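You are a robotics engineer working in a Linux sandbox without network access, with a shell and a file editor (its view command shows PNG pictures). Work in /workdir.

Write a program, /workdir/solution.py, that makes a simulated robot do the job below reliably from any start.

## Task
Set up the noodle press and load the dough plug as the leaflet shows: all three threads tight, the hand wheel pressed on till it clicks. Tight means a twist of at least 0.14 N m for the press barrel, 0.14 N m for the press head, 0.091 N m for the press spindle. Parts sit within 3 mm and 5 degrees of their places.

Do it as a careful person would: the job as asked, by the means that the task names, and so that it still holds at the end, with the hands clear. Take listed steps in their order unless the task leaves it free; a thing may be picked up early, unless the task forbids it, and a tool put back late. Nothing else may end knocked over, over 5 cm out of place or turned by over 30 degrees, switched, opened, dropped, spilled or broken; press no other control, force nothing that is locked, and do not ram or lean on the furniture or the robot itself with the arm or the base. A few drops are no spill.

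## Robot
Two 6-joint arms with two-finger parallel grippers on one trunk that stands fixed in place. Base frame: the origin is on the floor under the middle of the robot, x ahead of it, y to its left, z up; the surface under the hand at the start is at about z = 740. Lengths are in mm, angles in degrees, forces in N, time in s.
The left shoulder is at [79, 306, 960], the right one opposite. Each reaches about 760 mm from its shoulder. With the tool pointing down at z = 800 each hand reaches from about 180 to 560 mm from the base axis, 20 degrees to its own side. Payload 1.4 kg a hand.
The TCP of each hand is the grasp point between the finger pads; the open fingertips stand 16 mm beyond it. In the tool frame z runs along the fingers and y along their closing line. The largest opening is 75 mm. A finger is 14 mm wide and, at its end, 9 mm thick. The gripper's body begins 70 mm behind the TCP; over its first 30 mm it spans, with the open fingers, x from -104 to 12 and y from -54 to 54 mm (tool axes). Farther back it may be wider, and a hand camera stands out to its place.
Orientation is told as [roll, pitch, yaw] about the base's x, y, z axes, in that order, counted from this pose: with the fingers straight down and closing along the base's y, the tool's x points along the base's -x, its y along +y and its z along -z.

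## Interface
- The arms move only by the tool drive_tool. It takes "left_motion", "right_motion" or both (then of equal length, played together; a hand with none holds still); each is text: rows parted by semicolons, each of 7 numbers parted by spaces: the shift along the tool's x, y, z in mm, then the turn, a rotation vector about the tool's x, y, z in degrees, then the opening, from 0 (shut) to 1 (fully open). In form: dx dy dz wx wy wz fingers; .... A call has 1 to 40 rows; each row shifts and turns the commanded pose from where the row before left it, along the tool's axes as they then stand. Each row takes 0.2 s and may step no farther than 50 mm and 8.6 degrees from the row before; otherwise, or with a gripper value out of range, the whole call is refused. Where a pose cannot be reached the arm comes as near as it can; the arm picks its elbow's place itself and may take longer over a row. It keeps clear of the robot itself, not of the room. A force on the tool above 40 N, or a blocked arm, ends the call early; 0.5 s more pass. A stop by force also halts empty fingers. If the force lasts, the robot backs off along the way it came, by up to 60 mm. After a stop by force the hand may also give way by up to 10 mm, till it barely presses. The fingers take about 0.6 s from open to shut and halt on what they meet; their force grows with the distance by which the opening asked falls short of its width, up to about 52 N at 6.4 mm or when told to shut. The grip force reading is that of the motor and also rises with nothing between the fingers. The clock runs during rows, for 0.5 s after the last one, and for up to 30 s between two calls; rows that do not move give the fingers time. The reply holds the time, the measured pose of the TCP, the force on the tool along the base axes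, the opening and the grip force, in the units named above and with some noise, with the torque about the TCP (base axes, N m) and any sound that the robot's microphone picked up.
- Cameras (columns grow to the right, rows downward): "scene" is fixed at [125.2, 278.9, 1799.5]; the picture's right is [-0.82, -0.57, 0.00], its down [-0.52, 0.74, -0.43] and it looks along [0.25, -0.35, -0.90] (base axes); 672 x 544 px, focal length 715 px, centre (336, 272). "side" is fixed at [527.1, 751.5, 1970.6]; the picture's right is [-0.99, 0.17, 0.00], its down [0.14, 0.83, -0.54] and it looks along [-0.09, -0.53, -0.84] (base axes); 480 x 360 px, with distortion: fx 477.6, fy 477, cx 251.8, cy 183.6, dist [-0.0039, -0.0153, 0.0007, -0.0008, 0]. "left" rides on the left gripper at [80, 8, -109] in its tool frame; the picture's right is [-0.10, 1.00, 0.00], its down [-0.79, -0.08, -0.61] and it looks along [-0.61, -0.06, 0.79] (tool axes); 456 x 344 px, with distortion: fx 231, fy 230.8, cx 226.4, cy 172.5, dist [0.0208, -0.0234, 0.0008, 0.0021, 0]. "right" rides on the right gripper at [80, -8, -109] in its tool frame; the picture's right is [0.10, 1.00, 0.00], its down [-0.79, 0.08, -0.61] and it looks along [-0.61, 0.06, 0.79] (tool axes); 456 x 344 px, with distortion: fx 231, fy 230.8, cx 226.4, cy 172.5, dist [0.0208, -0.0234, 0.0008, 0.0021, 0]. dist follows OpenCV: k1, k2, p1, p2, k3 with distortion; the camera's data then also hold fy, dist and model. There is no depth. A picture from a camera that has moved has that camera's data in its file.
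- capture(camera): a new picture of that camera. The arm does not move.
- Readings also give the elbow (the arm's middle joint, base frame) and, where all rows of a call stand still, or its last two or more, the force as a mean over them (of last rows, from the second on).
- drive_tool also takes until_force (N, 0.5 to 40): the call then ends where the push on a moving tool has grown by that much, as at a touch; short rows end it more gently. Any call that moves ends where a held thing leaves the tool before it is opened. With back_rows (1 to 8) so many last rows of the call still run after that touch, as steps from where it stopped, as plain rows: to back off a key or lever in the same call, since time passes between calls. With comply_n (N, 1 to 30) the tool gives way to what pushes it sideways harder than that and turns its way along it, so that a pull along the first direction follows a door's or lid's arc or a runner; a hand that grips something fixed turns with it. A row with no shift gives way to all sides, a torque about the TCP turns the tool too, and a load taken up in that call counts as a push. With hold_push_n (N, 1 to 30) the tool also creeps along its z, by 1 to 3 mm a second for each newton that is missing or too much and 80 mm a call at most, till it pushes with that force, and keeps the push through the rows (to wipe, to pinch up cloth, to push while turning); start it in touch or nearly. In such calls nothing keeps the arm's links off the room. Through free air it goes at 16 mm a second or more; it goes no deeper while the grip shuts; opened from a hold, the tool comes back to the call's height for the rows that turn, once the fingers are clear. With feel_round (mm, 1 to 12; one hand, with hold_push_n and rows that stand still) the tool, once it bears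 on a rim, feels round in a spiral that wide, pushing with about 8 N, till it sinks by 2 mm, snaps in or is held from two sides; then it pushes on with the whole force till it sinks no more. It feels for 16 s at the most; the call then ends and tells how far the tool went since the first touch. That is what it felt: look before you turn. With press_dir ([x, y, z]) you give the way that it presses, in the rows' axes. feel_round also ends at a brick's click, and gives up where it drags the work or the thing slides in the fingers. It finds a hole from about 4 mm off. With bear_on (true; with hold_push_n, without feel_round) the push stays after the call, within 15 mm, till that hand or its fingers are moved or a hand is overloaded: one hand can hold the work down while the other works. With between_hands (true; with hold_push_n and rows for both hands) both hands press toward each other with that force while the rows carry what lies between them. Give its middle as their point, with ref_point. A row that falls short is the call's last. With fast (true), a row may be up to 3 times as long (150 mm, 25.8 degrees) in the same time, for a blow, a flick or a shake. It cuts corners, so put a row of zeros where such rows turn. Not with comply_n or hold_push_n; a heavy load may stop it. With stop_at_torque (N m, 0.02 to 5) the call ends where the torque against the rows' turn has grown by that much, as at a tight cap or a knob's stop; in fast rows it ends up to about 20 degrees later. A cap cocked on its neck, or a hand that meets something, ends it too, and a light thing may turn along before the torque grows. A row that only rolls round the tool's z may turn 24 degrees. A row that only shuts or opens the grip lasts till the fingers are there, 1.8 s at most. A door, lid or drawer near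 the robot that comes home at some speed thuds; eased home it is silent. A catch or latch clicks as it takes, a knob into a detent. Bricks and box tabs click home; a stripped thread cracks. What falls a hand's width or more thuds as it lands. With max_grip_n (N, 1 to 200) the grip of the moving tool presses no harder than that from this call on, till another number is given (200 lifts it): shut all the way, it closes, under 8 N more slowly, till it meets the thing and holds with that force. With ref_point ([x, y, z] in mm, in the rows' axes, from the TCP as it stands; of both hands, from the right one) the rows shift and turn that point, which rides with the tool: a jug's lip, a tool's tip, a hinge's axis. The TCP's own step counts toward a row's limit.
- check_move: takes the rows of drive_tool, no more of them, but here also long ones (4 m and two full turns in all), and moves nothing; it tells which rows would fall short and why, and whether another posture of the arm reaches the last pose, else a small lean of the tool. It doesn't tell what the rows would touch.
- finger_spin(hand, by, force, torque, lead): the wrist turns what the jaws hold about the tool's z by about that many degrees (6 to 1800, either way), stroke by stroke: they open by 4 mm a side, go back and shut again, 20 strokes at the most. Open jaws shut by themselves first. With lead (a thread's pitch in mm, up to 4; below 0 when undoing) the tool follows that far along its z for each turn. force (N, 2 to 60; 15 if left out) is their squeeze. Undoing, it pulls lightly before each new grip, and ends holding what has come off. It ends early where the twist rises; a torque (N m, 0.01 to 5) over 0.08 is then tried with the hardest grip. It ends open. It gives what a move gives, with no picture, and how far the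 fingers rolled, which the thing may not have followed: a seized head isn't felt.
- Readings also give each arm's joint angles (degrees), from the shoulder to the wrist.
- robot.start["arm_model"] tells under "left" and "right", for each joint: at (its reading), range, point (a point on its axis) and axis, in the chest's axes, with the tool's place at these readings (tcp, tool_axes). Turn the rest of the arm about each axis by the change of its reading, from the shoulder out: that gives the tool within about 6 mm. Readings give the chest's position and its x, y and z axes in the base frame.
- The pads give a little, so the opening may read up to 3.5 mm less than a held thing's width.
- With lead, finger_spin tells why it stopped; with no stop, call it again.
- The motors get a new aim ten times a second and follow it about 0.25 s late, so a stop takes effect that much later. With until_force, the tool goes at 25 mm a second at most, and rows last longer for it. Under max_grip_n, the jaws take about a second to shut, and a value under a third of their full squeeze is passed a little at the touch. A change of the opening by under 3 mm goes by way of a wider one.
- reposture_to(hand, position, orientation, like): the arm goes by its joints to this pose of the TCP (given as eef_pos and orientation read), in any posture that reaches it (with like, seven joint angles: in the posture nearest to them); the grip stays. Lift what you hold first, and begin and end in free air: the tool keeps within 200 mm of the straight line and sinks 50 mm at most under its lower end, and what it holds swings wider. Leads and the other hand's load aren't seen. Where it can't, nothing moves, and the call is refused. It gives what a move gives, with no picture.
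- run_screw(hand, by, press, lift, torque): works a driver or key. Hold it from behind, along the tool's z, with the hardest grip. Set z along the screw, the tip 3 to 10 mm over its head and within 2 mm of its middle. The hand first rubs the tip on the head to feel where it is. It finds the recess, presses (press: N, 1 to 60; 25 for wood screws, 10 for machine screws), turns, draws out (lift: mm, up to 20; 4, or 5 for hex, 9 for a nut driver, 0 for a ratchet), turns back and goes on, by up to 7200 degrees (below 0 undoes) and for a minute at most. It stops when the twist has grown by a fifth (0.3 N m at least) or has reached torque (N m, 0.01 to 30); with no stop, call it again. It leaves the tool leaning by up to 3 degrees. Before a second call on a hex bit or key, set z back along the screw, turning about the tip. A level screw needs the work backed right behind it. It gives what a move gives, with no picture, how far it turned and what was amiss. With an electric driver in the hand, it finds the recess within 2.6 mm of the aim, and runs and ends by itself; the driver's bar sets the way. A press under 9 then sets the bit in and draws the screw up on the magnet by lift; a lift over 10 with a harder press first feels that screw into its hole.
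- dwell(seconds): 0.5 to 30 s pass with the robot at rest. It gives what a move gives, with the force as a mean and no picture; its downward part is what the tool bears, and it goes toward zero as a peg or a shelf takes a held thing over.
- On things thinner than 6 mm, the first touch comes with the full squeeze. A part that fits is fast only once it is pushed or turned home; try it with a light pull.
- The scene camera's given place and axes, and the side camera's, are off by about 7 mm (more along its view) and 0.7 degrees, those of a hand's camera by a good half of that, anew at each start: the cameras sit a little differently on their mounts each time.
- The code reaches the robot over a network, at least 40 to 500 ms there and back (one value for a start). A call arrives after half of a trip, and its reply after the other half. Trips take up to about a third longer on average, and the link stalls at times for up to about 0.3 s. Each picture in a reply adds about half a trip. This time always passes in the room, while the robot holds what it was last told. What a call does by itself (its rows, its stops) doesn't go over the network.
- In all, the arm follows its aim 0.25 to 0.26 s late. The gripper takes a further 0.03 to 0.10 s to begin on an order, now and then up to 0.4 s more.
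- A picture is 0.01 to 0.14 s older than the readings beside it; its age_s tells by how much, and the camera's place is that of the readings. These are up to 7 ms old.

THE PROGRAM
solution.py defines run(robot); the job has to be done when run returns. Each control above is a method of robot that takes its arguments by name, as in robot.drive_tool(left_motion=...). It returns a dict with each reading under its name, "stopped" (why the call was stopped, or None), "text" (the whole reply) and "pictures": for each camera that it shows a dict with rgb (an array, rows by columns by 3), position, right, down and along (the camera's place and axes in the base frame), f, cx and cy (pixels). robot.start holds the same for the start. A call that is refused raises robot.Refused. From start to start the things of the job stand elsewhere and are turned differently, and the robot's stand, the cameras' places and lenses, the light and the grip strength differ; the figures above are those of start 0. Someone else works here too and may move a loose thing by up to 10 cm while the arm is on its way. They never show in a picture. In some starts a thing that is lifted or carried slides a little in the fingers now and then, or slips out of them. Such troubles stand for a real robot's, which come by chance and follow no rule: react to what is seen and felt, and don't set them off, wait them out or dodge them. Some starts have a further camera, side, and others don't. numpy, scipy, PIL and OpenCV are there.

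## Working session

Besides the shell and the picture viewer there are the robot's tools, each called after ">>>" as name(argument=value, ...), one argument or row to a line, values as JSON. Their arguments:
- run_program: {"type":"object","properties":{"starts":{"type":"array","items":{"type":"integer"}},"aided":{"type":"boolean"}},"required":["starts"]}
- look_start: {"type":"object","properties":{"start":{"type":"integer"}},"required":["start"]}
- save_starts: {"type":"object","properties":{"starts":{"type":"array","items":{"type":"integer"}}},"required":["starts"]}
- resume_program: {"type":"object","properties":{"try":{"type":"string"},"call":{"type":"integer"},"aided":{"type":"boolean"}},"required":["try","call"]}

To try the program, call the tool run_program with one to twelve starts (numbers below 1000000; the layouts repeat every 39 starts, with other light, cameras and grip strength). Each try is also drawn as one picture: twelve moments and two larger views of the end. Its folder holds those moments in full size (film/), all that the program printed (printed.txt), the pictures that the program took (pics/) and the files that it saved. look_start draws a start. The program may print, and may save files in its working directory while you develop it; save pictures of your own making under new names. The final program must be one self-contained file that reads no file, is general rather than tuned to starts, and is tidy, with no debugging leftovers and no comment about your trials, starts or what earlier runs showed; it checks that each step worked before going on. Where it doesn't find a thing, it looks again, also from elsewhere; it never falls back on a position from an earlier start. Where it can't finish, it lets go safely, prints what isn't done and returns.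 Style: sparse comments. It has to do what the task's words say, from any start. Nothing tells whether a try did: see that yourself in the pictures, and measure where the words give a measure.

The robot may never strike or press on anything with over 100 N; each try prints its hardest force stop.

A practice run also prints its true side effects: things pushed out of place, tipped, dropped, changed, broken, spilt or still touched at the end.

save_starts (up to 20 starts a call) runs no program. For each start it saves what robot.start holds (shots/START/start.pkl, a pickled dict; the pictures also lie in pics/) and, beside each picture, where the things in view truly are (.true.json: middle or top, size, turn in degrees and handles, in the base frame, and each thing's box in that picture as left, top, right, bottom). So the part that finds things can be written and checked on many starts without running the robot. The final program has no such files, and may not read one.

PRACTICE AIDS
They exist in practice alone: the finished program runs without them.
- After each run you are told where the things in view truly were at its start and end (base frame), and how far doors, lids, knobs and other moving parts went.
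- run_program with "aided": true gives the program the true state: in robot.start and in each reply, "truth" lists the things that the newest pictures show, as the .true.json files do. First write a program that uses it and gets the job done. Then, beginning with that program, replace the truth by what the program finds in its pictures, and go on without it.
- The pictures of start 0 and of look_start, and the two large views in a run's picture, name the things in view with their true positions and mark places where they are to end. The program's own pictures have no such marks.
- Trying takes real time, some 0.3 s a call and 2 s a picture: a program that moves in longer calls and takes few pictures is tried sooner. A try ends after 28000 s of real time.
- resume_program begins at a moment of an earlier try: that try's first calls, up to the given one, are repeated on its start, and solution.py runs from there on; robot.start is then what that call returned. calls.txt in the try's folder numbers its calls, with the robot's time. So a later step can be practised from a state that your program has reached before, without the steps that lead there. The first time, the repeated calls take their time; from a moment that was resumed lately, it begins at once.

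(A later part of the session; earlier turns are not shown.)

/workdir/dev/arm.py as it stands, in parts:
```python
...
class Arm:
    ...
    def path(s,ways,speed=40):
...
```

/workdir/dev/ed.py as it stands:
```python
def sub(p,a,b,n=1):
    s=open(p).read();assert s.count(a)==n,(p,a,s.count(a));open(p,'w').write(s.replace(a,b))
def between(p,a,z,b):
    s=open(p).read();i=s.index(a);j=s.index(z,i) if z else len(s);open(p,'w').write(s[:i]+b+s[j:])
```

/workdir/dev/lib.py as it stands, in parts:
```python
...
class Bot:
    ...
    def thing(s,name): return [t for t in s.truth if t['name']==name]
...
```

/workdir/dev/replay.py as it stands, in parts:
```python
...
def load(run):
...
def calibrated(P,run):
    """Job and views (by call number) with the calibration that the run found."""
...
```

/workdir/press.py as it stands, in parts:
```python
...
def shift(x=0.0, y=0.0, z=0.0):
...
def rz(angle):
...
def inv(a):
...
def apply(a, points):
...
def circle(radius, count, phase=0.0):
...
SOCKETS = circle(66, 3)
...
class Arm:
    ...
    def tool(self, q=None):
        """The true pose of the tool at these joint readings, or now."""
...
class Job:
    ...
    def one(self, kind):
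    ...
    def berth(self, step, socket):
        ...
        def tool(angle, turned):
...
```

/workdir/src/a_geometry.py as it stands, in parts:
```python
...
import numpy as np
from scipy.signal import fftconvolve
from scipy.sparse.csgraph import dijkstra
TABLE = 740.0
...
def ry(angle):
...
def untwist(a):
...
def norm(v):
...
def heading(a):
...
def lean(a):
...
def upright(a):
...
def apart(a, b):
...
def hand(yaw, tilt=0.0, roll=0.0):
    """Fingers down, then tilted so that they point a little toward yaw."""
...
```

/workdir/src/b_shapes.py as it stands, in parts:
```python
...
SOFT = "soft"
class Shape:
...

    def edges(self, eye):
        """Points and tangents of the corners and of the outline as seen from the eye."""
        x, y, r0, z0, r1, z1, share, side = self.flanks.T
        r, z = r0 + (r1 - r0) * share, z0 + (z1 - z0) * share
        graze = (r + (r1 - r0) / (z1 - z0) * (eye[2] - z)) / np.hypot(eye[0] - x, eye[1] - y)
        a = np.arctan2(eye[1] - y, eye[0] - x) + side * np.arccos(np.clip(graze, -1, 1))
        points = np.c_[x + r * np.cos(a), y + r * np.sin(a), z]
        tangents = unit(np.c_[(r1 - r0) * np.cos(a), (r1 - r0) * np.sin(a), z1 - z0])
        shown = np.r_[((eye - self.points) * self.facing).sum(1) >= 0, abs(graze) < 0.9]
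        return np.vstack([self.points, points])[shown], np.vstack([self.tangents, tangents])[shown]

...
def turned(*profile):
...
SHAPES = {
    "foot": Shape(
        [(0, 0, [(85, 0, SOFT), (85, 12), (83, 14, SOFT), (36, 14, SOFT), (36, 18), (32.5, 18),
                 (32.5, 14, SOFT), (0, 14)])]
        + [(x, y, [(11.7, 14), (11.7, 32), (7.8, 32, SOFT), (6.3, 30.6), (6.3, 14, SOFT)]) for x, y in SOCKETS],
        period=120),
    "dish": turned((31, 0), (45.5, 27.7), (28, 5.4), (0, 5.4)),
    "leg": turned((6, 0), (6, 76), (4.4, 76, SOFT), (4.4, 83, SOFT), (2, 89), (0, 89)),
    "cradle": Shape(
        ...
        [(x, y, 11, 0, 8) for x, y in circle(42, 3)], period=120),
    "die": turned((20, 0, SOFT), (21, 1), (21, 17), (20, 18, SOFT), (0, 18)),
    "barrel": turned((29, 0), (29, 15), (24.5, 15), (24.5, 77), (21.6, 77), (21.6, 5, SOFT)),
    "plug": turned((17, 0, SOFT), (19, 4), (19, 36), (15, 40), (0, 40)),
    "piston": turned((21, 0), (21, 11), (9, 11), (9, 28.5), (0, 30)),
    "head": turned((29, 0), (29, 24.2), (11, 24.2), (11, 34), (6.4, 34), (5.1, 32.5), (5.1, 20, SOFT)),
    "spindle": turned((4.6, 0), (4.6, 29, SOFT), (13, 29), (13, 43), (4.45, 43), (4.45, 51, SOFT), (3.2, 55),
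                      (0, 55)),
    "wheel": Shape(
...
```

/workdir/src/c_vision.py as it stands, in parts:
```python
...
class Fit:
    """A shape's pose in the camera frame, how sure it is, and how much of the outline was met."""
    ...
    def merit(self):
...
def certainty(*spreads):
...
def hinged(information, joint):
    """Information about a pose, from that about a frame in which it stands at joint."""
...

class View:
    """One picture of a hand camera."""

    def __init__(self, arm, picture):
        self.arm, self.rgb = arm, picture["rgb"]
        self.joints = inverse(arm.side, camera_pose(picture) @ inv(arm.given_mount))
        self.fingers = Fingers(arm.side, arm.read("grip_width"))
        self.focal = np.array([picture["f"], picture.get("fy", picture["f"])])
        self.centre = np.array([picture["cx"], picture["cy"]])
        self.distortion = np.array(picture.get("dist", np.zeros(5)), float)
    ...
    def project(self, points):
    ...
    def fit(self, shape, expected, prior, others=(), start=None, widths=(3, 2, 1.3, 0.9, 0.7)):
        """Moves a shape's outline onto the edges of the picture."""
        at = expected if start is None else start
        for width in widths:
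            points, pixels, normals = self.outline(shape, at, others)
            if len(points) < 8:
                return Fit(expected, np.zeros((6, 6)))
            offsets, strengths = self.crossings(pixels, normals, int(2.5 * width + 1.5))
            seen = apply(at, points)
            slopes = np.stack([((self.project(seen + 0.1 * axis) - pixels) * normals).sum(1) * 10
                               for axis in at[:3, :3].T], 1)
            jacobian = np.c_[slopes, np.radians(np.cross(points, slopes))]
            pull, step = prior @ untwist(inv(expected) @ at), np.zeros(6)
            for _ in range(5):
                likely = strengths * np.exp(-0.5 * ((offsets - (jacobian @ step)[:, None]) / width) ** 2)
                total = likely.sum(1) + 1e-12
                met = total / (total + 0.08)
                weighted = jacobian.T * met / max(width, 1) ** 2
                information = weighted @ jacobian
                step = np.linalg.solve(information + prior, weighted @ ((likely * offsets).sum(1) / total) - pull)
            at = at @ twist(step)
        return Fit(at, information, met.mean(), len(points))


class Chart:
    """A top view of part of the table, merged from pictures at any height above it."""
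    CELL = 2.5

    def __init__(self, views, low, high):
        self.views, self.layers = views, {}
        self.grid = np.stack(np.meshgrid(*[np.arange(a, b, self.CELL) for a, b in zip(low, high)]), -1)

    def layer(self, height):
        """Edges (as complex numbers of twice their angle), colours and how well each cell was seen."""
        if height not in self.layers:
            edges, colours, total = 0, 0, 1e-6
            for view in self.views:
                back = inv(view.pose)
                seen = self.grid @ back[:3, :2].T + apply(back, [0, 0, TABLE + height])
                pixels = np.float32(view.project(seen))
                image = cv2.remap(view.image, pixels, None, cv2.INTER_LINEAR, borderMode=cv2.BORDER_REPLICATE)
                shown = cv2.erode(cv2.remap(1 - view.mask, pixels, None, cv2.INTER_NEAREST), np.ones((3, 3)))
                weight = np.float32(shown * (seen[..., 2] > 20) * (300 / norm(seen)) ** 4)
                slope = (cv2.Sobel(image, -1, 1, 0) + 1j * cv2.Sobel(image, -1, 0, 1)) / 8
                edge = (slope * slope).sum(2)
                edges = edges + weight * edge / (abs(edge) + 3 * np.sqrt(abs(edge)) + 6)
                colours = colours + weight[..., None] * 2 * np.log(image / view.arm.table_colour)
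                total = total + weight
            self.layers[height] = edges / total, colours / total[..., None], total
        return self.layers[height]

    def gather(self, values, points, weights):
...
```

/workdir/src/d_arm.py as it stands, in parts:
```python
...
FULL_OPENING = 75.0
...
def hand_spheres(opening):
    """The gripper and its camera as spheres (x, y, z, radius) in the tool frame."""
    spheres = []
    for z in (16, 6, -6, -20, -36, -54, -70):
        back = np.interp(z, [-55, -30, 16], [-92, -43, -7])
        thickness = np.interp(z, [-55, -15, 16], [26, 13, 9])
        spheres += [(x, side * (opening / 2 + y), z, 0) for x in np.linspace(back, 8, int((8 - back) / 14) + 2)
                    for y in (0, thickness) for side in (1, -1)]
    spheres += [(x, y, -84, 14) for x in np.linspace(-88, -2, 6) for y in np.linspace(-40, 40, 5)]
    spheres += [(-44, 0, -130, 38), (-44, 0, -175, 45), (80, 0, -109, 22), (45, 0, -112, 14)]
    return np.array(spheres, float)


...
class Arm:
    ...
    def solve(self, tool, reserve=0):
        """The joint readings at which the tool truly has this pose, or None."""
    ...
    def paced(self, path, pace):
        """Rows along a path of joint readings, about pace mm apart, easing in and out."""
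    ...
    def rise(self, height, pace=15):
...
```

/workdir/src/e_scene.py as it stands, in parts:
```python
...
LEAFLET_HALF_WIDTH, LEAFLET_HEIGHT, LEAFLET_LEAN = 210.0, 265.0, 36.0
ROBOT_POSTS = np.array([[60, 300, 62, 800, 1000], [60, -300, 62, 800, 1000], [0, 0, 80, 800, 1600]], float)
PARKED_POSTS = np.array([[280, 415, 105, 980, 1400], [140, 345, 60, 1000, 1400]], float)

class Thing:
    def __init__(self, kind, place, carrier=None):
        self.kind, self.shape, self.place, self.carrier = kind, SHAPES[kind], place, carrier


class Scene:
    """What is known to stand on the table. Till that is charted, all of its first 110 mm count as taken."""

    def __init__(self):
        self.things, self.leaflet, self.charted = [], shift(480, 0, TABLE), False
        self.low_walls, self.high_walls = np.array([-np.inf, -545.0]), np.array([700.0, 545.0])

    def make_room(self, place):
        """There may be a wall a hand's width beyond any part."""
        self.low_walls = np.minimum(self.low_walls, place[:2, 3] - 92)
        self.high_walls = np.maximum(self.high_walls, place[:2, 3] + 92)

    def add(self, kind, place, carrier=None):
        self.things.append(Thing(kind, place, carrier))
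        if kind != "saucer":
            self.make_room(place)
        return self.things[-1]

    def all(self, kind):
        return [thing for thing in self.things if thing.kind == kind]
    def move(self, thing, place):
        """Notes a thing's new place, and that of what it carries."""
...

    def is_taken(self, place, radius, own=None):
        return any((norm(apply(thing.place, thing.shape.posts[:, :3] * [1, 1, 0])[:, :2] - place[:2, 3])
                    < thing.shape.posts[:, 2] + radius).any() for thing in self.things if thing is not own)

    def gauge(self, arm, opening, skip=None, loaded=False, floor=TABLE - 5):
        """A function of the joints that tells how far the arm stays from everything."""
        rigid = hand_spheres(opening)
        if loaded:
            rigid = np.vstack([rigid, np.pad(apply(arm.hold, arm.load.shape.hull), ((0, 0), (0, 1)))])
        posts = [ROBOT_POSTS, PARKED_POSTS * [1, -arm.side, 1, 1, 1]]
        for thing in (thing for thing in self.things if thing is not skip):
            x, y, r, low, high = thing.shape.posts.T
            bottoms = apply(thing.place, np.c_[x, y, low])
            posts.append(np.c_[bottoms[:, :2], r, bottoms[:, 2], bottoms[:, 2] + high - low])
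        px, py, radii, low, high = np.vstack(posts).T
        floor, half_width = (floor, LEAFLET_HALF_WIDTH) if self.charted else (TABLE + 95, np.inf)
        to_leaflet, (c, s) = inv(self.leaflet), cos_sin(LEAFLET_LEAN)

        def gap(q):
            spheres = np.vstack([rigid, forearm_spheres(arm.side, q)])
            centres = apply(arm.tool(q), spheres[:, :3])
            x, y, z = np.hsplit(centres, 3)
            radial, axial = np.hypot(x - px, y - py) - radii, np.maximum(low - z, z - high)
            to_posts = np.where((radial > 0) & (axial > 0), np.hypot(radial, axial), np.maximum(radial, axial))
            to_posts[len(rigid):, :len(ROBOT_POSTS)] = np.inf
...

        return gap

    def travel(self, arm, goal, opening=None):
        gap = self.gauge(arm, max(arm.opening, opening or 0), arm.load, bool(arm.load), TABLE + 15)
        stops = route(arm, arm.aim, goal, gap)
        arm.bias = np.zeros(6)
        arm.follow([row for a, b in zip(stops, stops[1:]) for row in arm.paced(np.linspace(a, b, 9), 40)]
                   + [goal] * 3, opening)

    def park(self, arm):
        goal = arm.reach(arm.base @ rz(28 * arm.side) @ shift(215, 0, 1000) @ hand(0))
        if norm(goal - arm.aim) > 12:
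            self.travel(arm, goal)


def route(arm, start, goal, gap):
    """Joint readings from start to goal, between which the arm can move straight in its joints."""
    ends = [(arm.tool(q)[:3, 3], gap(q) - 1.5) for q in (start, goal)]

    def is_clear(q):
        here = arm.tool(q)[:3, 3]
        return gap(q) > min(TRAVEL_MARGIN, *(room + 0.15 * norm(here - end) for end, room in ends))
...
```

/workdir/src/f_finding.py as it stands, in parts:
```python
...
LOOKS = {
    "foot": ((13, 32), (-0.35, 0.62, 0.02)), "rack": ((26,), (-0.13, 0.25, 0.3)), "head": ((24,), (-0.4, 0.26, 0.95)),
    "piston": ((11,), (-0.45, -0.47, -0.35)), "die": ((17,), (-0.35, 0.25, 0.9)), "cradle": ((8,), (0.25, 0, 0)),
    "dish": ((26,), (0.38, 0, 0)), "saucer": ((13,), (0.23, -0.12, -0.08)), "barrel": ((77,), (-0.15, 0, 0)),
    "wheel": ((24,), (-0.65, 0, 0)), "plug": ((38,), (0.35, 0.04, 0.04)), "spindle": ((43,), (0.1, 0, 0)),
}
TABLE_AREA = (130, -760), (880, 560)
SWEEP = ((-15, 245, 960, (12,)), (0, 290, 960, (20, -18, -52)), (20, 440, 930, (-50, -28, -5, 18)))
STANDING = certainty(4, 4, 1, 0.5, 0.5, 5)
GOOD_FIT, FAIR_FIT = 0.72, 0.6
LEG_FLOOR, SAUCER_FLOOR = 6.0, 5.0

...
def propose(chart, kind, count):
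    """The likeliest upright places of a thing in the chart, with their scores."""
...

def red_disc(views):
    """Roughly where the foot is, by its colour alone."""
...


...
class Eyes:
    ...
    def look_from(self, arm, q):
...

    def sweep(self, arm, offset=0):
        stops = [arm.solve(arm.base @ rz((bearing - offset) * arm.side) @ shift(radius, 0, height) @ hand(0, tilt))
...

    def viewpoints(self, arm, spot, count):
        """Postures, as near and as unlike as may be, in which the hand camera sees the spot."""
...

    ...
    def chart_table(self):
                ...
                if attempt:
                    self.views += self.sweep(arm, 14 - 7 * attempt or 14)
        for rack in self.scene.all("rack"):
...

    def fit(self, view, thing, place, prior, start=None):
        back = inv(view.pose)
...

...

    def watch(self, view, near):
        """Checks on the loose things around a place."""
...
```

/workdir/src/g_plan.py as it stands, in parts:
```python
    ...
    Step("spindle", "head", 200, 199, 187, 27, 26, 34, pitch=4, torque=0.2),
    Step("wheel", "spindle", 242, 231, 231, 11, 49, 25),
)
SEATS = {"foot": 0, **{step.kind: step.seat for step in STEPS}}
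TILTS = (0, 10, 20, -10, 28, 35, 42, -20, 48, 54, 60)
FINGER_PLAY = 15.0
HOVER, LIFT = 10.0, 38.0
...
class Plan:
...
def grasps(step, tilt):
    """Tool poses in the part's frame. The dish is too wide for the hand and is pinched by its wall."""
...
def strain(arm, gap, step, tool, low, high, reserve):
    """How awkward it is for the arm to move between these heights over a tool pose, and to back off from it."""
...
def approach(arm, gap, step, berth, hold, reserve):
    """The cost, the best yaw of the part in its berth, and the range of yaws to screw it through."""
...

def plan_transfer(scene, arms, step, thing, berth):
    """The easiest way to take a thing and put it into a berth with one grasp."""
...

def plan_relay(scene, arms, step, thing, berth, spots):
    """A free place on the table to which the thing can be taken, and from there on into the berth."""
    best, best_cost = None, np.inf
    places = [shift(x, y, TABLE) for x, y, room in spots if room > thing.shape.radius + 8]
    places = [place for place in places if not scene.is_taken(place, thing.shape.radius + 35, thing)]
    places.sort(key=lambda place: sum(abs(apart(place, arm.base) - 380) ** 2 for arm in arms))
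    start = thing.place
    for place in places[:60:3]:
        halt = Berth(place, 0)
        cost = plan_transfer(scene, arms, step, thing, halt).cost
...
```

View /workdir/tmp/m.png

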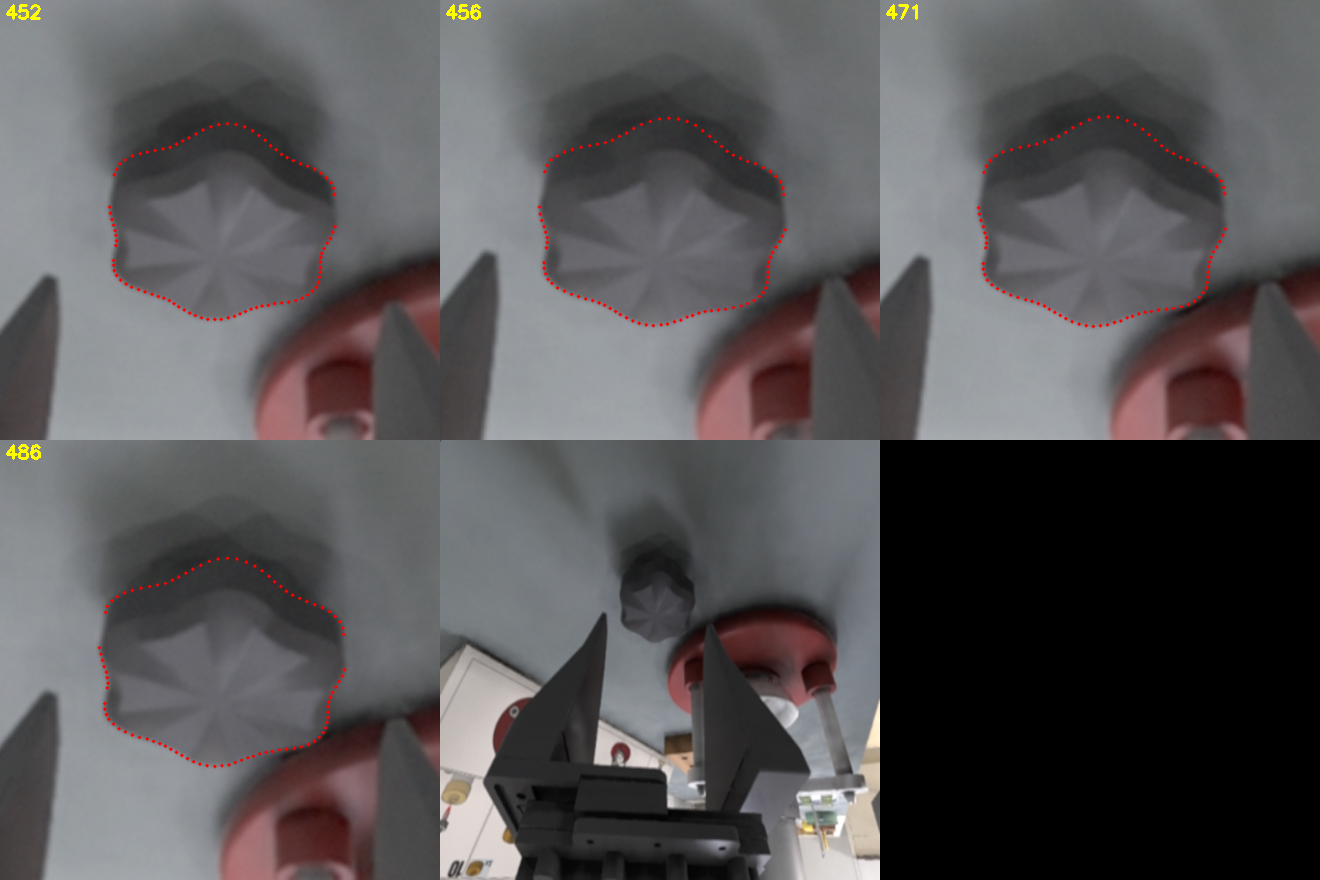

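```bash
cd /workdir; cat > tmp/w.py <<'E'
import sys;sys.path[:0]=['/workdir','/workdir/dev']
import press as P,numpy as np,replay,cv2
np.set_printoptions(suppress=True,precision=1,linewidth=200)
run='runs/028_start3'
job,V,K=replay.calibrated(P,run);L=replay.load(run)
a=job.arms[0]
foot=P.shift(289.8,-44.2,740)@P.rz(58.5)
for i in (457,459,461,463,474,476,478,487,498,510):
    r=L[i]['r'];job.link.latest=r;T=a.tool();F=np.array(r['right_contact_force']);M=np.array(r['right_torque'])*1000
    r0=np.cross(F,M)/(F@F)
    pts=[T[:3,3]+r0+F/F[2]*(z-T[2,3]-r0[2]) for z in (837,843)]
    s=P.apply(foot,[*P.SOCKETS[2],97])
    ring=np.c_[P.circle(12,36)+s[:2],np.full(36,837)];rt=P.apply(P.inv(T),ring)
    k=np.argmax(rt[:,0]-1.3*rt[:,2])
    print(i,'world',pts[0],'tool',P.apply(P.inv(T),pts[0]),'Ftool',T[:3,:3].T@F,'socket',s,'in tool',P.apply(P.inv(T),s),rt[k],'pin',P.apply(P.inv(T),s+[0,0,6]))
E
python tmp/w.py; grep -n "cradle\| leg " runs/028_start3/trace.txt | cut -c1-170 | tail -22
```

```text
457 world [ 308.5 -131.6  837. ] tool [-56.1  37.3 -43. ] Ftool [ 1.9  1.  -8. ] socket [ 321.3 -102.2  837. ] in tool [-85.   45.5 -31.8] [-73.8  45.8 -36.2] pin [-87.2  45.4 -37.4]
459 world [ 316.  -121.6  837. ] tool [-67.1  37.3 -39.9] Ftool [  2.2  -3.  -19. ] socket [ 321.3 -102.2  837. ] in tool [-84.3  45.  -32.9] [-73.1  45.4 -37.3] pin [-86.5  45.1 -38.5]
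461 world [ 314.5 -115.9  837. ] tool [-70.3  41.7 -38.8] Ftool [  3.6  -2.8 -20.3] socket [ 321.3 -102.2  837. ] in tool [-84.1  44.8 -33.3] [-73.   45.2 -37.7] pin [-86.3  44.8 -38.9]
463 world [ 316.2 -122.   837. ] tool [-66.9  32.8 -40.6] Ftool [  3.2   2.5 -20.1] socket [ 321.3 -102.2  837. ] in tool [-84.4  40.8 -33.6] [-73.2  41.3 -38. ] pin [-86.6  40.9 -39.2]
474 world [ 315.6 -125.5  837. ] tool [-66.1  30.9 -41.1] Ftool [  2.3  -2.1 -15.5] socket [ 321.3 -102.2  837. ] in tool [-86.8  39.6 -32.8] [-75.7  38.5 -37.2] pin [-89.   39.7 -38.4]
476 world [ 315.9 -113.7  837. ] tool [-75.2  37.1 -37.9] Ftool [  2.2  -2.2 -17.8] socket [ 321.3 -102.2  837. ] in tool [-86.8  39.3 -33.2] [-75.7  38.2 -37.7] pin [-89.   39.3 -38.8]
478 world [ 315.5 -120.7  837. ] tool [-69.6  29.3 -40.3] Ftool [  1.3  -0.7 -19. ] socket [ 321.3 -102.2  837. ] in tool [-86.8  34.9 -33.4] [-75.7  34.  -37.8] pin [-89.1  35.  -39. ]
487 world [ 200.7 -235.5  837. ] tool [ 73.5  58.1 -98.1] Ftool [ 1.1  0.4 -1.4] socket [ 321.3 -102.2  837. ] in tool [-94.2  34.5 -37.6] [-82.9  33.5 -41.7] pin [-96.2  34.5 -43.3]
498 world [ 272.9 -236.2  837. ] tool [ 36.1  -2.5 -85.9] Ftool [ 1.  -0.3 -2.1] socket [ 321.3 -102.2  837. ] in tool [-93.6  33.4 -39.1] [-82.4  32.5 -43.2] pin [-95.7  33.4 -44.8]
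510 world [ 205.7 -264.6  837. ] tool [  93.1   37.7 -105.1] Ftool [ 1.6  0.4 -1.7] socket [ 321.3 -102.2  837. ] in tool [-94.2  34.  -37.1] [-83.   33.  -41.2] pin [-96.3  34.  -42.7]
9:      cradle [290.7 324.1 740.0] y110 l0.0 true[301 327 740] t0 err[-9.9 -3.4 0.0]
16:      leg [443.6 141.4 746.0] y81 l0.0 true[454 145 746] t0 err[-10.4 -3.6 0.0]
17:      leg [461.5 241.2 746.0] y81 l0.0 true[470 243 746] t0 err[-8.5 -1.8 0.0]
18:      leg [452.1 191.2 746.0] y81 l0.0 true[462 194 746] t0 err[-9.9 -2.8 0.0]
21:  72  153.9   track cradle True q0.80/275 [290.9 325.2 740.3] y111 l0.2 true[301 327 740] t0 err[-9.7 -2.3 0.3]
33:  94  190.3 fit_part ======== leg cpu47
34:  96  194.8   track leg True q0.82/97 [444.1 143.3 745.9] y81 l0.3 true[454 145 746] t0 err[-9.9 -1.7 -0.1]
37:  99  199.2   track leg True q0.85/98 [444.3 142.4 746.0] y81 l0.4 true[454 145 746] t0 err[-9.7 -2.6 0.0]
47: 121  239.4 fit_part ======== leg cpu48
48: 123  244.2   track leg True q0.84/98 [452.5 191.3 745.7] y81 l0.1 true[462 194 746] t0 err[-9.5 -2.7 -0.3]
51: 126  248.7   track leg True q0.81/96 [452.7 190.5 745.5] y81 l0.3 true[462 194 746] t0 err[-9.3 -3.5 -0.5]
61: 147  285.9 fit_part ======== leg cpu50
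62: 149  290.2   track leg True q0.83/98 [459.9 240.8 745.7] y81 l0.3 true[470 243 746] t0 err[-10.1 -2.2 -0.3]
65: 153  296.2   track leg True q0.80/98 [460.8 241.1 745.6] y81 l0.2 true[470 243 746] t0 err[-9.2 -1.9 -0.4]
75: 174  337.2 fit_part ======== cradle cpu51
76: 176  343.0   track cradle True q0.80/521 [291.3 325.6 740.1] y111 l0.4 true[301 327 740] t0 err[-9.4 -1.9 0.1]
77: 180  348.9   track cradle True q0.79/518 [291.7 324.9 740.2] y110 l0.3 true[301 327 740] t0 err[-9.0 -2.6 0.2]
96: 216  411.1   track cradle True q0.80/362 [291.1 -42.3 829.6] y58 l0.5 true[299 -40 829] t0 err[-8.1 -2.3 0.6]
108: 242  458.0   track cradle True q0.71/266 [290.7 -44.1 829.0] y58 l0.2 true[300 -40 829] t0 err[-9.5 -4.1 0.0]
110: 245  462.7   track cradle True q0.72/256 [290.6 -44.0 829.0] y58 l0.1 true[300 -40 829] t0 err[-9.7 -4.0 0.0]
```

View /workdir/runs/028_start3/film/11_1018s.png

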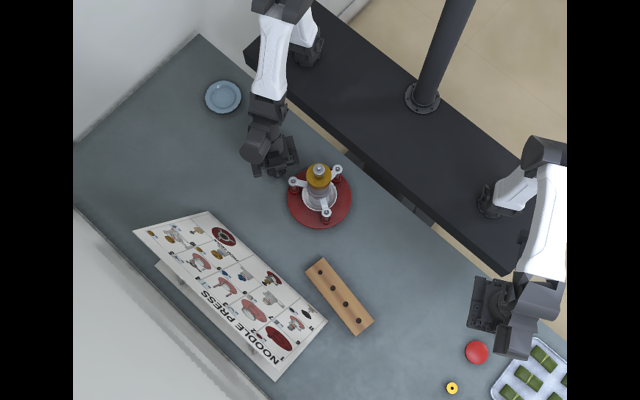

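```bash
cd /workdir; cp -r src tmp/src_028; cat > tmp/e.py <<'E'
import sys;sys.path.insert(0,'dev')
from ed import *
# shapes
p='src/b_shapes.py'
sub(p,'"leg": turned((6, 0),','"leg": turned((0, 0), (6, 0),')
sub(p,'"die": turned((20, 0, SOFT),','"die": turned((0, 0), (20, 0, SOFT),')
sub(p,'"plug": turned((17, 0, SOFT),','"plug": turned((0, 0), (17, 0, SOFT),')
sub(p,'"piston": turned((21, 0),','"piston": turned((0, 0), (21, 0),')
sub(p,'''"spindle": turned((4.6, 0), (4.6, 29, SOFT), (13, 29), (13, 43), (4.45, 43), (4.45, 51, SOFT), (3.2, 55),
                      (0, 55)),''','''"spindle": turned((0, 0), (4.6, 0), (4.6, 29, SOFT), (13, 29), (13, 43), (4.45, 43), (4.45, 51, SOFT),
                      (3.2, 55), (0, 55)),''')
sub(p,'''    def edges(self, eye):
        """Points and tangents''','''    def resting(self, tilt):
        """The pose in which the shape lies on the ground at this tilt, with its middle over the origin."""
        tilted = ry(tilt) @ shift(z=-self.height / 2)
        return shift(z=-apply(tilted, self.hull)[:, 2].min()) @ tilted

    def edges(self, eye):
        """Points and tangents''')
# vision
p='src/c_vision.py'
sub(p,'''class View:
    """One picture''','''def edge_map(image):
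    """The edges of an image as complex numbers of twice their angle, at most 1 strong."""
    slope = (cv2.Sobel(image, -1, 1, 0) + 1j * cv2.Sobel(image, -1, 0, 1)) / 8
    edge = (slope * slope).sum(2)
    return edge / (abs(edge) + 3 * np.sqrt(abs(edge)) + 6)


class View:
    """One picture''')
sub(p,'''                slope = (cv2.Sobel(image, -1, 1, 0) + 1j * cv2.Sobel(image, -1, 0, 1)) / 8
                edge = (slope * slope).sum(2)
                edges = edges + weight * edge / (abs(edge) + 3 * np.sqrt(abs(edge)) + 6)
''','''                edges = edges + weight * edge_map(image)
''')
sub(p,'"""Edges (as complex numbers of twice their angle), colours and how well each cell was seen."""','"""Edges, colours and how well each cell was seen."""')
sub(p,'''        return Fit(at, information, met.mean(), len(points))
''','''        return Fit(at, information, met.mean(), len(points))

    def scan(self, shape, tilt, spots):
        """Tries a shape at rest on each spot, turned every way. Gives the likeliest poses."""
        back, rest, found = inv(self.pose), shape.resting(tilt), []
        edges = gaussian_filter(edge_map(self.image) * (1 - self.mask), 1.0)
        busy = maximum_filter(abs(edges), 15) > 0.2

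        def sample(image, seen):
            u, v = np.moveaxis(np.clip(self.project(seen) + 0.5, 0, self.size - 1).astype(int), -1, 0)
            return image[v, u]

        middles = apply(back, spots + apply(rest, [0, 0, shape.height / 2]))
        spots = spots[sample(busy, middles) & (abs(self.project(middles) - self.size / 2) < self.size / 2).all(1)]
        tiles = np.unique(spots // [48, 48, 1], axis=0, return_inverse=True)[1].ravel()
        for tile in (spots[tiles == index] for index in set(tiles)):
            for yaw in np.arange(0, 360 if tilt else shape.period or 1, 10):
                at = back @ shift(*tile.mean(0)) @ rz(yaw) @ rest
                points, _, normals = self.outline(shape, at)
                if len(points) > 20:
                    some = np.linspace(0, len(points) - 1, 60).astype(int)
                    seen = apply(at, points[some]) + ((tile - tile.mean(0)) @ back[:3, :3].T)[:, None]
                    scores = (sample(edges, seen) @ (normals[some] @ [1, -1j]) ** 2).real
                    found.append((scores.max(), shift(*tile[scores.argmax()]) @ rz(yaw) @ rest))
        best = []
        for _, place in sorted(found, key=lambda option: -option[0])[:60]:
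            if all(norm(untwist(inv(other) @ place)) > 25 for other in best):
                best.append(place)
        return best[:6]
''')
sub('src/a_geometry.py','from scipy.signal','from scipy.ndimage import gaussian_filter, maximum_filter\nfrom scipy.signal')
# arm
p='src/d_arm.py'
between(p,'    spheres = []\n    for z in (16','    spheres += [(x, y, -84','''    spheres = [(x, side * (opening / 2 + y), z, 0) for z in np.linspace(16, -56, 10)
               for x in np.linspace(8, -7 - 1.27 * (16 - z), 2 if z > -10 else 4)
               for y in (0, 9 + 0.24 * (16 - z)) for side in (1, -1)]
    spheres += [(x, side * (opening / 2 + y), z, 0) for z in np.linspace(12, -52, 9)
                for x in [-7 - 1.27 * (16 - z)] for y in (0, 9 + 0.24 * (16 - z)) for side in (1, -1)]
''')
between(p,'    spheres = [(x, side * (opening','    spheres += [(x, y, -84','''    corners = np.array([[8, -66], [8, 16], [-7, 16], [-98, -55], [-40, -40]], float)
    outline = np.vstack([np.linspace(a, b, count, endpoint=False)
                         for a, b, count in zip(corners, np.roll(corners, -1, 0), (8, 2, 16, 2, 2))])
    spheres = [(x, side * (opening / 2 + y), z, 0) for x, z in outline for y in (0, 13 - z / 4.2) for side in (1, -1)]
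''')
# scene
p='src/e_scene.py'
between(p,'class Thing:','class Scene:','''class Thing:
    def __init__(self, kind, place, carrier=None):
        self.kind, self.shape, self.place, self.carrier = kind, SHAPES[kind], place, carrier
        self.failed_grasps, self.screwed_in = [], 0.0

    @property
    def fallen(self):
        return lean(self.place) > 12

    def squared(self):
        """Its place without the slight lean that a picture may suggest."""
        return self.place if self.fallen else upright(self.place)

    def posts(self):
        """Upright cylinders (x, y, radius, bottom, top) that contain it."""
        x, y, r, low, high = self.shape.posts.T
        if not self.fallen:
            bottoms = apply(self.place, np.c_[x, y, low])
            return np.c_[bottoms[:, :2], r, bottoms[:, 2], bottoms[:, 2] + high - low]
        return np.vstack([np.c_[centres[:, :2], r, centres[:, 2] - r, centres[:, 2] + r]
                          for z in np.linspace(low, high, 5) for centres in [apply(self.place, np.c_[x, y, z])]])


''')
between(p,'    def is_taken','    def gauge','''    def posts(self, skip=None):
        return np.vstack([np.zeros((0, 5))] + [thing.posts() for thing in self.things if thing is not skip])

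    def is_taken(self, place, radius, own=None):
        posts = self.posts(own)
        return (norm(posts[:, :2] - place[:2, 3]) < posts[:, 2] + radius).any()

    def ledges(self, near, radius):
        """Closely spaced points around a place on which a fallen thing may lie."""
        steps = np.arange(-radius, radius, 3.0)
        points = np.stack(np.meshgrid(steps, steps), -1).reshape(-1, 2)
        points = points[norm(points) < radius] + near[:2, 3]
        heights = np.full(len(points), TABLE)
        for x, y, r, low, high in self.posts():
            if low < TABLE + 40:
                heights = np.maximum(heights, np.round(high) * (norm(points - [x, y]) < r - 2))
        points = np.c_[points, heights]
        u, v, _ = apply(inv(self.leaflet), points).T
        return points[(heights < TABLE + 29) & ((u < 0) | (abs(v) > LEAFLET_HALF_WIDTH))]

''')
between(p,'        posts = [ROBOT_POSTS, PARKED','        floor, half_width','''        px, py, radii, low, high = np.vstack([ROBOT_POSTS, PARKED_POSTS * [1, -arm.side, 1, 1, 1], self.posts(skip)]).T
''')
between(p,'    def travel','    def park','''    def travel(self, arm, goal, opening=None):
        """Takes the arm round all obstacles. A load goes straight up first, and more slowly."""
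        gap = self.gauge(arm, max(arm.opening, opening or 0), arm.load, bool(arm.load), TABLE + 15)
        if arm.load:
            here, least = arm.tool(arm.aim), min(gap(arm.aim) - 1.5, 10)
            needed, height = ((arm.tool(goal) - here) @ arm.hold)[2, 3], 0
            while height < needed - 10:
                q = arm.solve(shift(z=height + 10) @ here, 2)
                if q is None or gap(q) < least:
                    break
                height += 10
            if height:
                arm.rise(height, 11)
        stops = route(arm, arm.aim, goal, gap)
        arm.bias = np.zeros(6)
        arm.follow([row for a, b in zip(stops, stops[1:])
                    for row in arm.paced(np.linspace(a, b, 9), 25 if arm.load else 40)] + [goal] * 3, opening)

''')
# finding
p='src/f_finding.py'
sub(p,'TABLE_AREA =','''# The tilts, besides upright, at which a part can come to rest when it has fallen.
RESTS = {"leg": (90, 74, 106), "die": (90,), "barrel": (94,), "plug": (90,), "piston": (90, 124), "head": (90,),
         "spindle": (74, 90), "wheel": (38,)}
TABLE_AREA =''')
sub(p,'STANDING = certainty(4, 4, 1, 0.5, 0.5, 5)\n','STANDING = certainty(4, 4, 1, 0.5, 0.5, 5)\nLYING = certainty(4, 4, 1.5, 2, 2, 6)\n')
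sub(p,'def red_disc(views):','''def at_rest(shape, place):
    """How surely a shape that rests on something is at this place."""
    if lean(place) < 12:
        return STANDING
    return hinged(LYING, shift(*-apply(place, [0, 0, shape.height / 2])) @ place)


def red_disc(views):''')
between(p,'    def sweep(self','    def viewpoints','''    def sweep_stops(self, arm, offset=0):
        stops = [arm.solve(arm.base @ rz((bearing - offset) * arm.side) @ shift(radius, 0, height) @ hand(0, tilt))
                 for tilt, radius, height, bearings in SWEEP for bearing in bearings]
        gap = self.scene.gauge(arm, FULL_OPENING)
        return [q for q in stops if q is not None and gap(q) > 15]

    def sweep(self, arm, offset=0):
        return [self.look_from(arm, q) for q in self.sweep_stops(arm, offset)]

''')
sub(p,'self.sweep(arm, 14 - 7 * attempt or 14)','self.sweep(arm, 7 * attempt)')
between(p,'    def fit(self, view, thing','    def watch','''    def fit(self, view, thing, place, prior=None, start=None):
        back = inv(view.pose)
        others = [(other.shape, back @ other.place) for other in self.scene.things
                  if other is not thing and apart(other.place, place) < 200]
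        return view.fit(thing.shape, back @ place, at_rest(thing.shape, place) if prior is None else prior, others,
                        None if start is None else back @ start)

    def track(self, view, thing):
        """Whether the picture shows a thing at its place or, if it is loose, nearby. Notes the place."""
        fit = self.fit(view, thing, thing.place)
        if fit.merit() < GOOD_FIT + 0.06 and thing.kind in LOOKS and not thing.carrier:
            chart = Chart([view], thing.place[:2, 3] - 220, thing.place[:2, 3] + 220)
            places = [place for place, score in propose(chart, thing.kind, 4) if score > 0.2
                      and apart(place, thing.place) < 130 and not self.scene.is_taken(place, 0, thing)]
            fits = [self.fit(view, thing, place) for place in places]
            fit = max([fit] + [other for other in fits if other.merit() > GOOD_FIT + 0.03], key=Fit.merit)
        seen = view.pose @ fit.pose
        if fit.merit() < (FAIR_FIT if apart(seen, thing.place) < 3 else GOOD_FIT):
            return False
        if apart(seen, thing.place) > 5 or abs(heading(inv(thing.place) @ seen)) > 8:
            self.scene.move(thing, seen)
        thing.place = seen
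        return True

    def follow(self, view, thing):
        """Tracks a thing that may have been moved together with what carries it."""
        root = thing.root()
        return self.track(view, thing) or root is not thing and self.track(view, root) and self.track(view, thing)

    def look_for(self, arm, thing):
        """Whether a thing is seen about its place from somewhere else."""
        return any(self.follow(self.look_from(arm, q), thing) for q in self.viewpoints(arm, thing.root().place, 4))

    def suspects(self, view, thing, near, radius):
        """Poses around a place, upright or fallen, at which the picture may show the thing. The best come first."""
        spots = self.scene.ledges(near, radius)
        places = [place for tilt in (0, *RESTS.get(thing.kind, ())) for place in view.scan(thing.shape, tilt, spots)]
        fits = [self.fit(view, thing, place) for place in places + [thing.place]]
        return [view.pose @ fit.pose for fit in sorted(fits, key=Fit.merit)[::-1] if fit.merit() > FAIR_FIT + 0.05]

    def examine(self, thing, place):
        """The pose near a place on which two further pictures agree, if there is one."""
        middle = place @ shift(z=thing.shape.height / 2)
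        for arm in sorted(self.arms, key=lambda arm: apart(arm.base, place)):
            views = [self.look_from(arm, q) for q in self.viewpoints(arm, middle, 2)]
            options = [[self.fit(view, thing, option) for view in views]
                       for option in [place] + [other for view in views
                                                for other in self.suspects(view, thing, middle, 24)[:5]]]
            best = max(options, key=lambda fits: sum(fit.merit() for fit in fits))
            if len(views) == 2:
                merits = [fit.merit() for fit in best]
                return views[0].pose @ best[0].pose if min(merits) > FAIR_FIT and np.mean(merits) > GOOD_FIT else None
        return None

    def search(self, thing):
        """Whether a lost thing is found, near its last place or anywhere on the table. Notes the place."""
        arms, examined = sorted(self.arms, key=lambda arm: apart(arm.base, thing.place)), []
        self.scene.things.remove(thing)
        self.scene.charted = False
        try:
            stops = [(arm, q) for arm in arms for q in self.viewpoints(arm, thing.place, 2)]
            stops += [(arm, q) for offset in (0, 14) for arm in arms for q in self.sweep_stops(arm, offset)]
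            for arm, q in stops:
                view = self.look_from(arm, q)
                for place in self.suspects(view, thing, view.pose @ shift(z=260), 330)[:2]:
                    if sum(apart(place, other) < 20 for other in examined) < 2:
                        examined.append(place)
                        found = self.examine(thing, place)
                        if found is not None:
                            thing.carrier = None
                            self.scene.move(thing, found)
                            return True
            return False
        finally:
            self.scene.things.append(thing)
            self.scene.charted = True

''')
sub('src/e_scene.py','''    def squared(self):''','''    def root(self):
        return self.carrier.root() if self.carrier else self

    def squared(self):''')
# planning
p='src/g_plan.py'
sub(p,'242, 231, 231, 11, 49, 25)','242, 231, 231, 11, 53, 25)')
sub(p,'TILTS = (0, 10, 20, -10, 28, 35, 42, -20, 48, 54, 60)','TILTS = (0, 10, 20, -10, 28, 35, 42, -20, 48, -30, 54, -38, 60, -45, -52, 66, 72)')
between(p,'def plan_transfer','def plan_relay','''def tool_on(thing, grasp):
    """The tool pose for a grasp, raised where the fingertips would otherwise meet the table."""
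    tool = thing.squared() @ grasp
    return shift(z=max(TABLE - apply(tool, [[7, 0, 16], [-7, 0, 16]])[:, 2].min(), 0)) @ tool


def plan_transfer(scene, arms, step, thing, berth):
    """The easiest way to take a thing and put it into a berth with one grasp."""
    best = Plan(np.inf)
    yaws = range(30, 390, 60) if thing.kind == "wheel" else range(0, 360, 15)
    gaps = {arm: scene.gauge(arm, step.width + FINGER_PLAY, thing) for arm in arms}
    for tilt, arm in itertools.product(TILTS, arms):
        for grasp in grasps(step, tilt) if (tilt / 22) ** 2 < best.cost else ():
            putting = None
            for yaw in yaws:
                tool = tool_on(thing, rz(yaw) @ grasp)
                if thing.fallen and (tool[2, 2] > -0.4 or abs(tool[2, 1]) > 0.35):
                    continue
                cost = (tilt / 22) ** 2 + strain(arm, gaps[arm], step, tool, 0, LIFT, 3)
                cost += 4 * sum(norm(untwist(inv(tool) @ failed)) < 25 for failed in thing.failed_grasps)
                cost += 40 * tool[2, 1] ** 2 * thing.fallen
                if cost < best.cost and (putting is None or berth.period):
                    putting = approach(arm, gaps[arm], step, berth, inv(tool) @ thing.squared(), 4)[0]
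                if cost < best.cost and cost + putting < best.cost:
                    best = Plan(cost + putting, arm, rz(yaw) @ grasp)
    return best


def free_places(scene, arms, thing, spots):
    """Places on the bare table with room for the thing, the handiest first."""
    places = [shift(x, y, TABLE) for x, y, room in spots if room > thing.shape.radius + 8]
    return sorted((place for place in places if not scene.is_taken(place, thing.shape.radius + 35, thing)),
                  key=lambda place: sum((apart(place, arm.base) - 380) ** 2 for arm in arms))


''')
between(p,'    places = [shift(x, y, TABLE) for x, y, room in spots if room > thing.shape.radius + 8]\n    places = [place for','        halt = Berth','''    start = thing.place
    for place in free_places(scene, arms, thing, spots)[:60:3]:
''')
E
python tmp/e.py && python build.py && time (python tmp/plan.py $(seq 0 19) > tmp/p0.txt & python tmp/plan.py $(seq 20 38) > tmp/p1.txt; wait); cat tmp/p0.txt tmp/p1.txt | cut -c1-200
```

```text
0 [457. -86.] t262 
1 [336.   0.] t275 
2 [431. -39.] t270 
3 [300. -40.] t266 
4 [295.  33.] t285 
5 [354.  15.] t277 
6 [ 363. -208.] t270 
7 [465. -74.] t264 
8 [ 483. -173.] t298 head r42/9.0[140] |spin (12)R l42/4.4 r28/4.2[110] T29
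9 [ 443. -120.] t270 
10 [ 283. -118.] t265 
11 [375. -32.] t282 
12 [323. -31.] t276 
13 [408. -81.] t268 
14 [393. -55.] t279 spin l28/6.6[90] 
15 [418. -74.] t280 
16 [ 365. -198.] t271 
17 [328. -32.] t268 
18 [523.  21.] t272 head r35/7.1[70] |spin l35/6.7[70] 
19 [ 322. -137.] t264 spin r42/8.1[140] 
20 [360. -71.] t273 
21 [ 392. -105.] t272 
22 [272. -82.] t272 
23 [270.  -3.] t274 
24 [ 423. -133.] t271 
25 [ 394. -226.] t278 spin l60/11.9[80] 
26 [284. -39.] t274 
27 [ 294. -118.] t270 
28 [332. -39.] t277 
29 [399.  33.] t283 
30 [292. -49.] t267 
31 [ 403. -166.] t279 spin l54/10.0[90] 
32 [ 304. -180.] t272 
33 [380. -11.] t209 head (inf)R FAIL:there is no free wayFAIL:there is no free wayT45|spin FAIL:there is no free way|whee FAIL:there is no free way
34 [ 354. -131.] t269 
35 [434. -16.] t265 
36 [296. -84.] t266 
37 [415.  49.] t289 spin l42/8.2[130] 
38 [ 345. -196.] t269 
real	9m25.011s
user	18m36.388s
sys	0m1.251s
```

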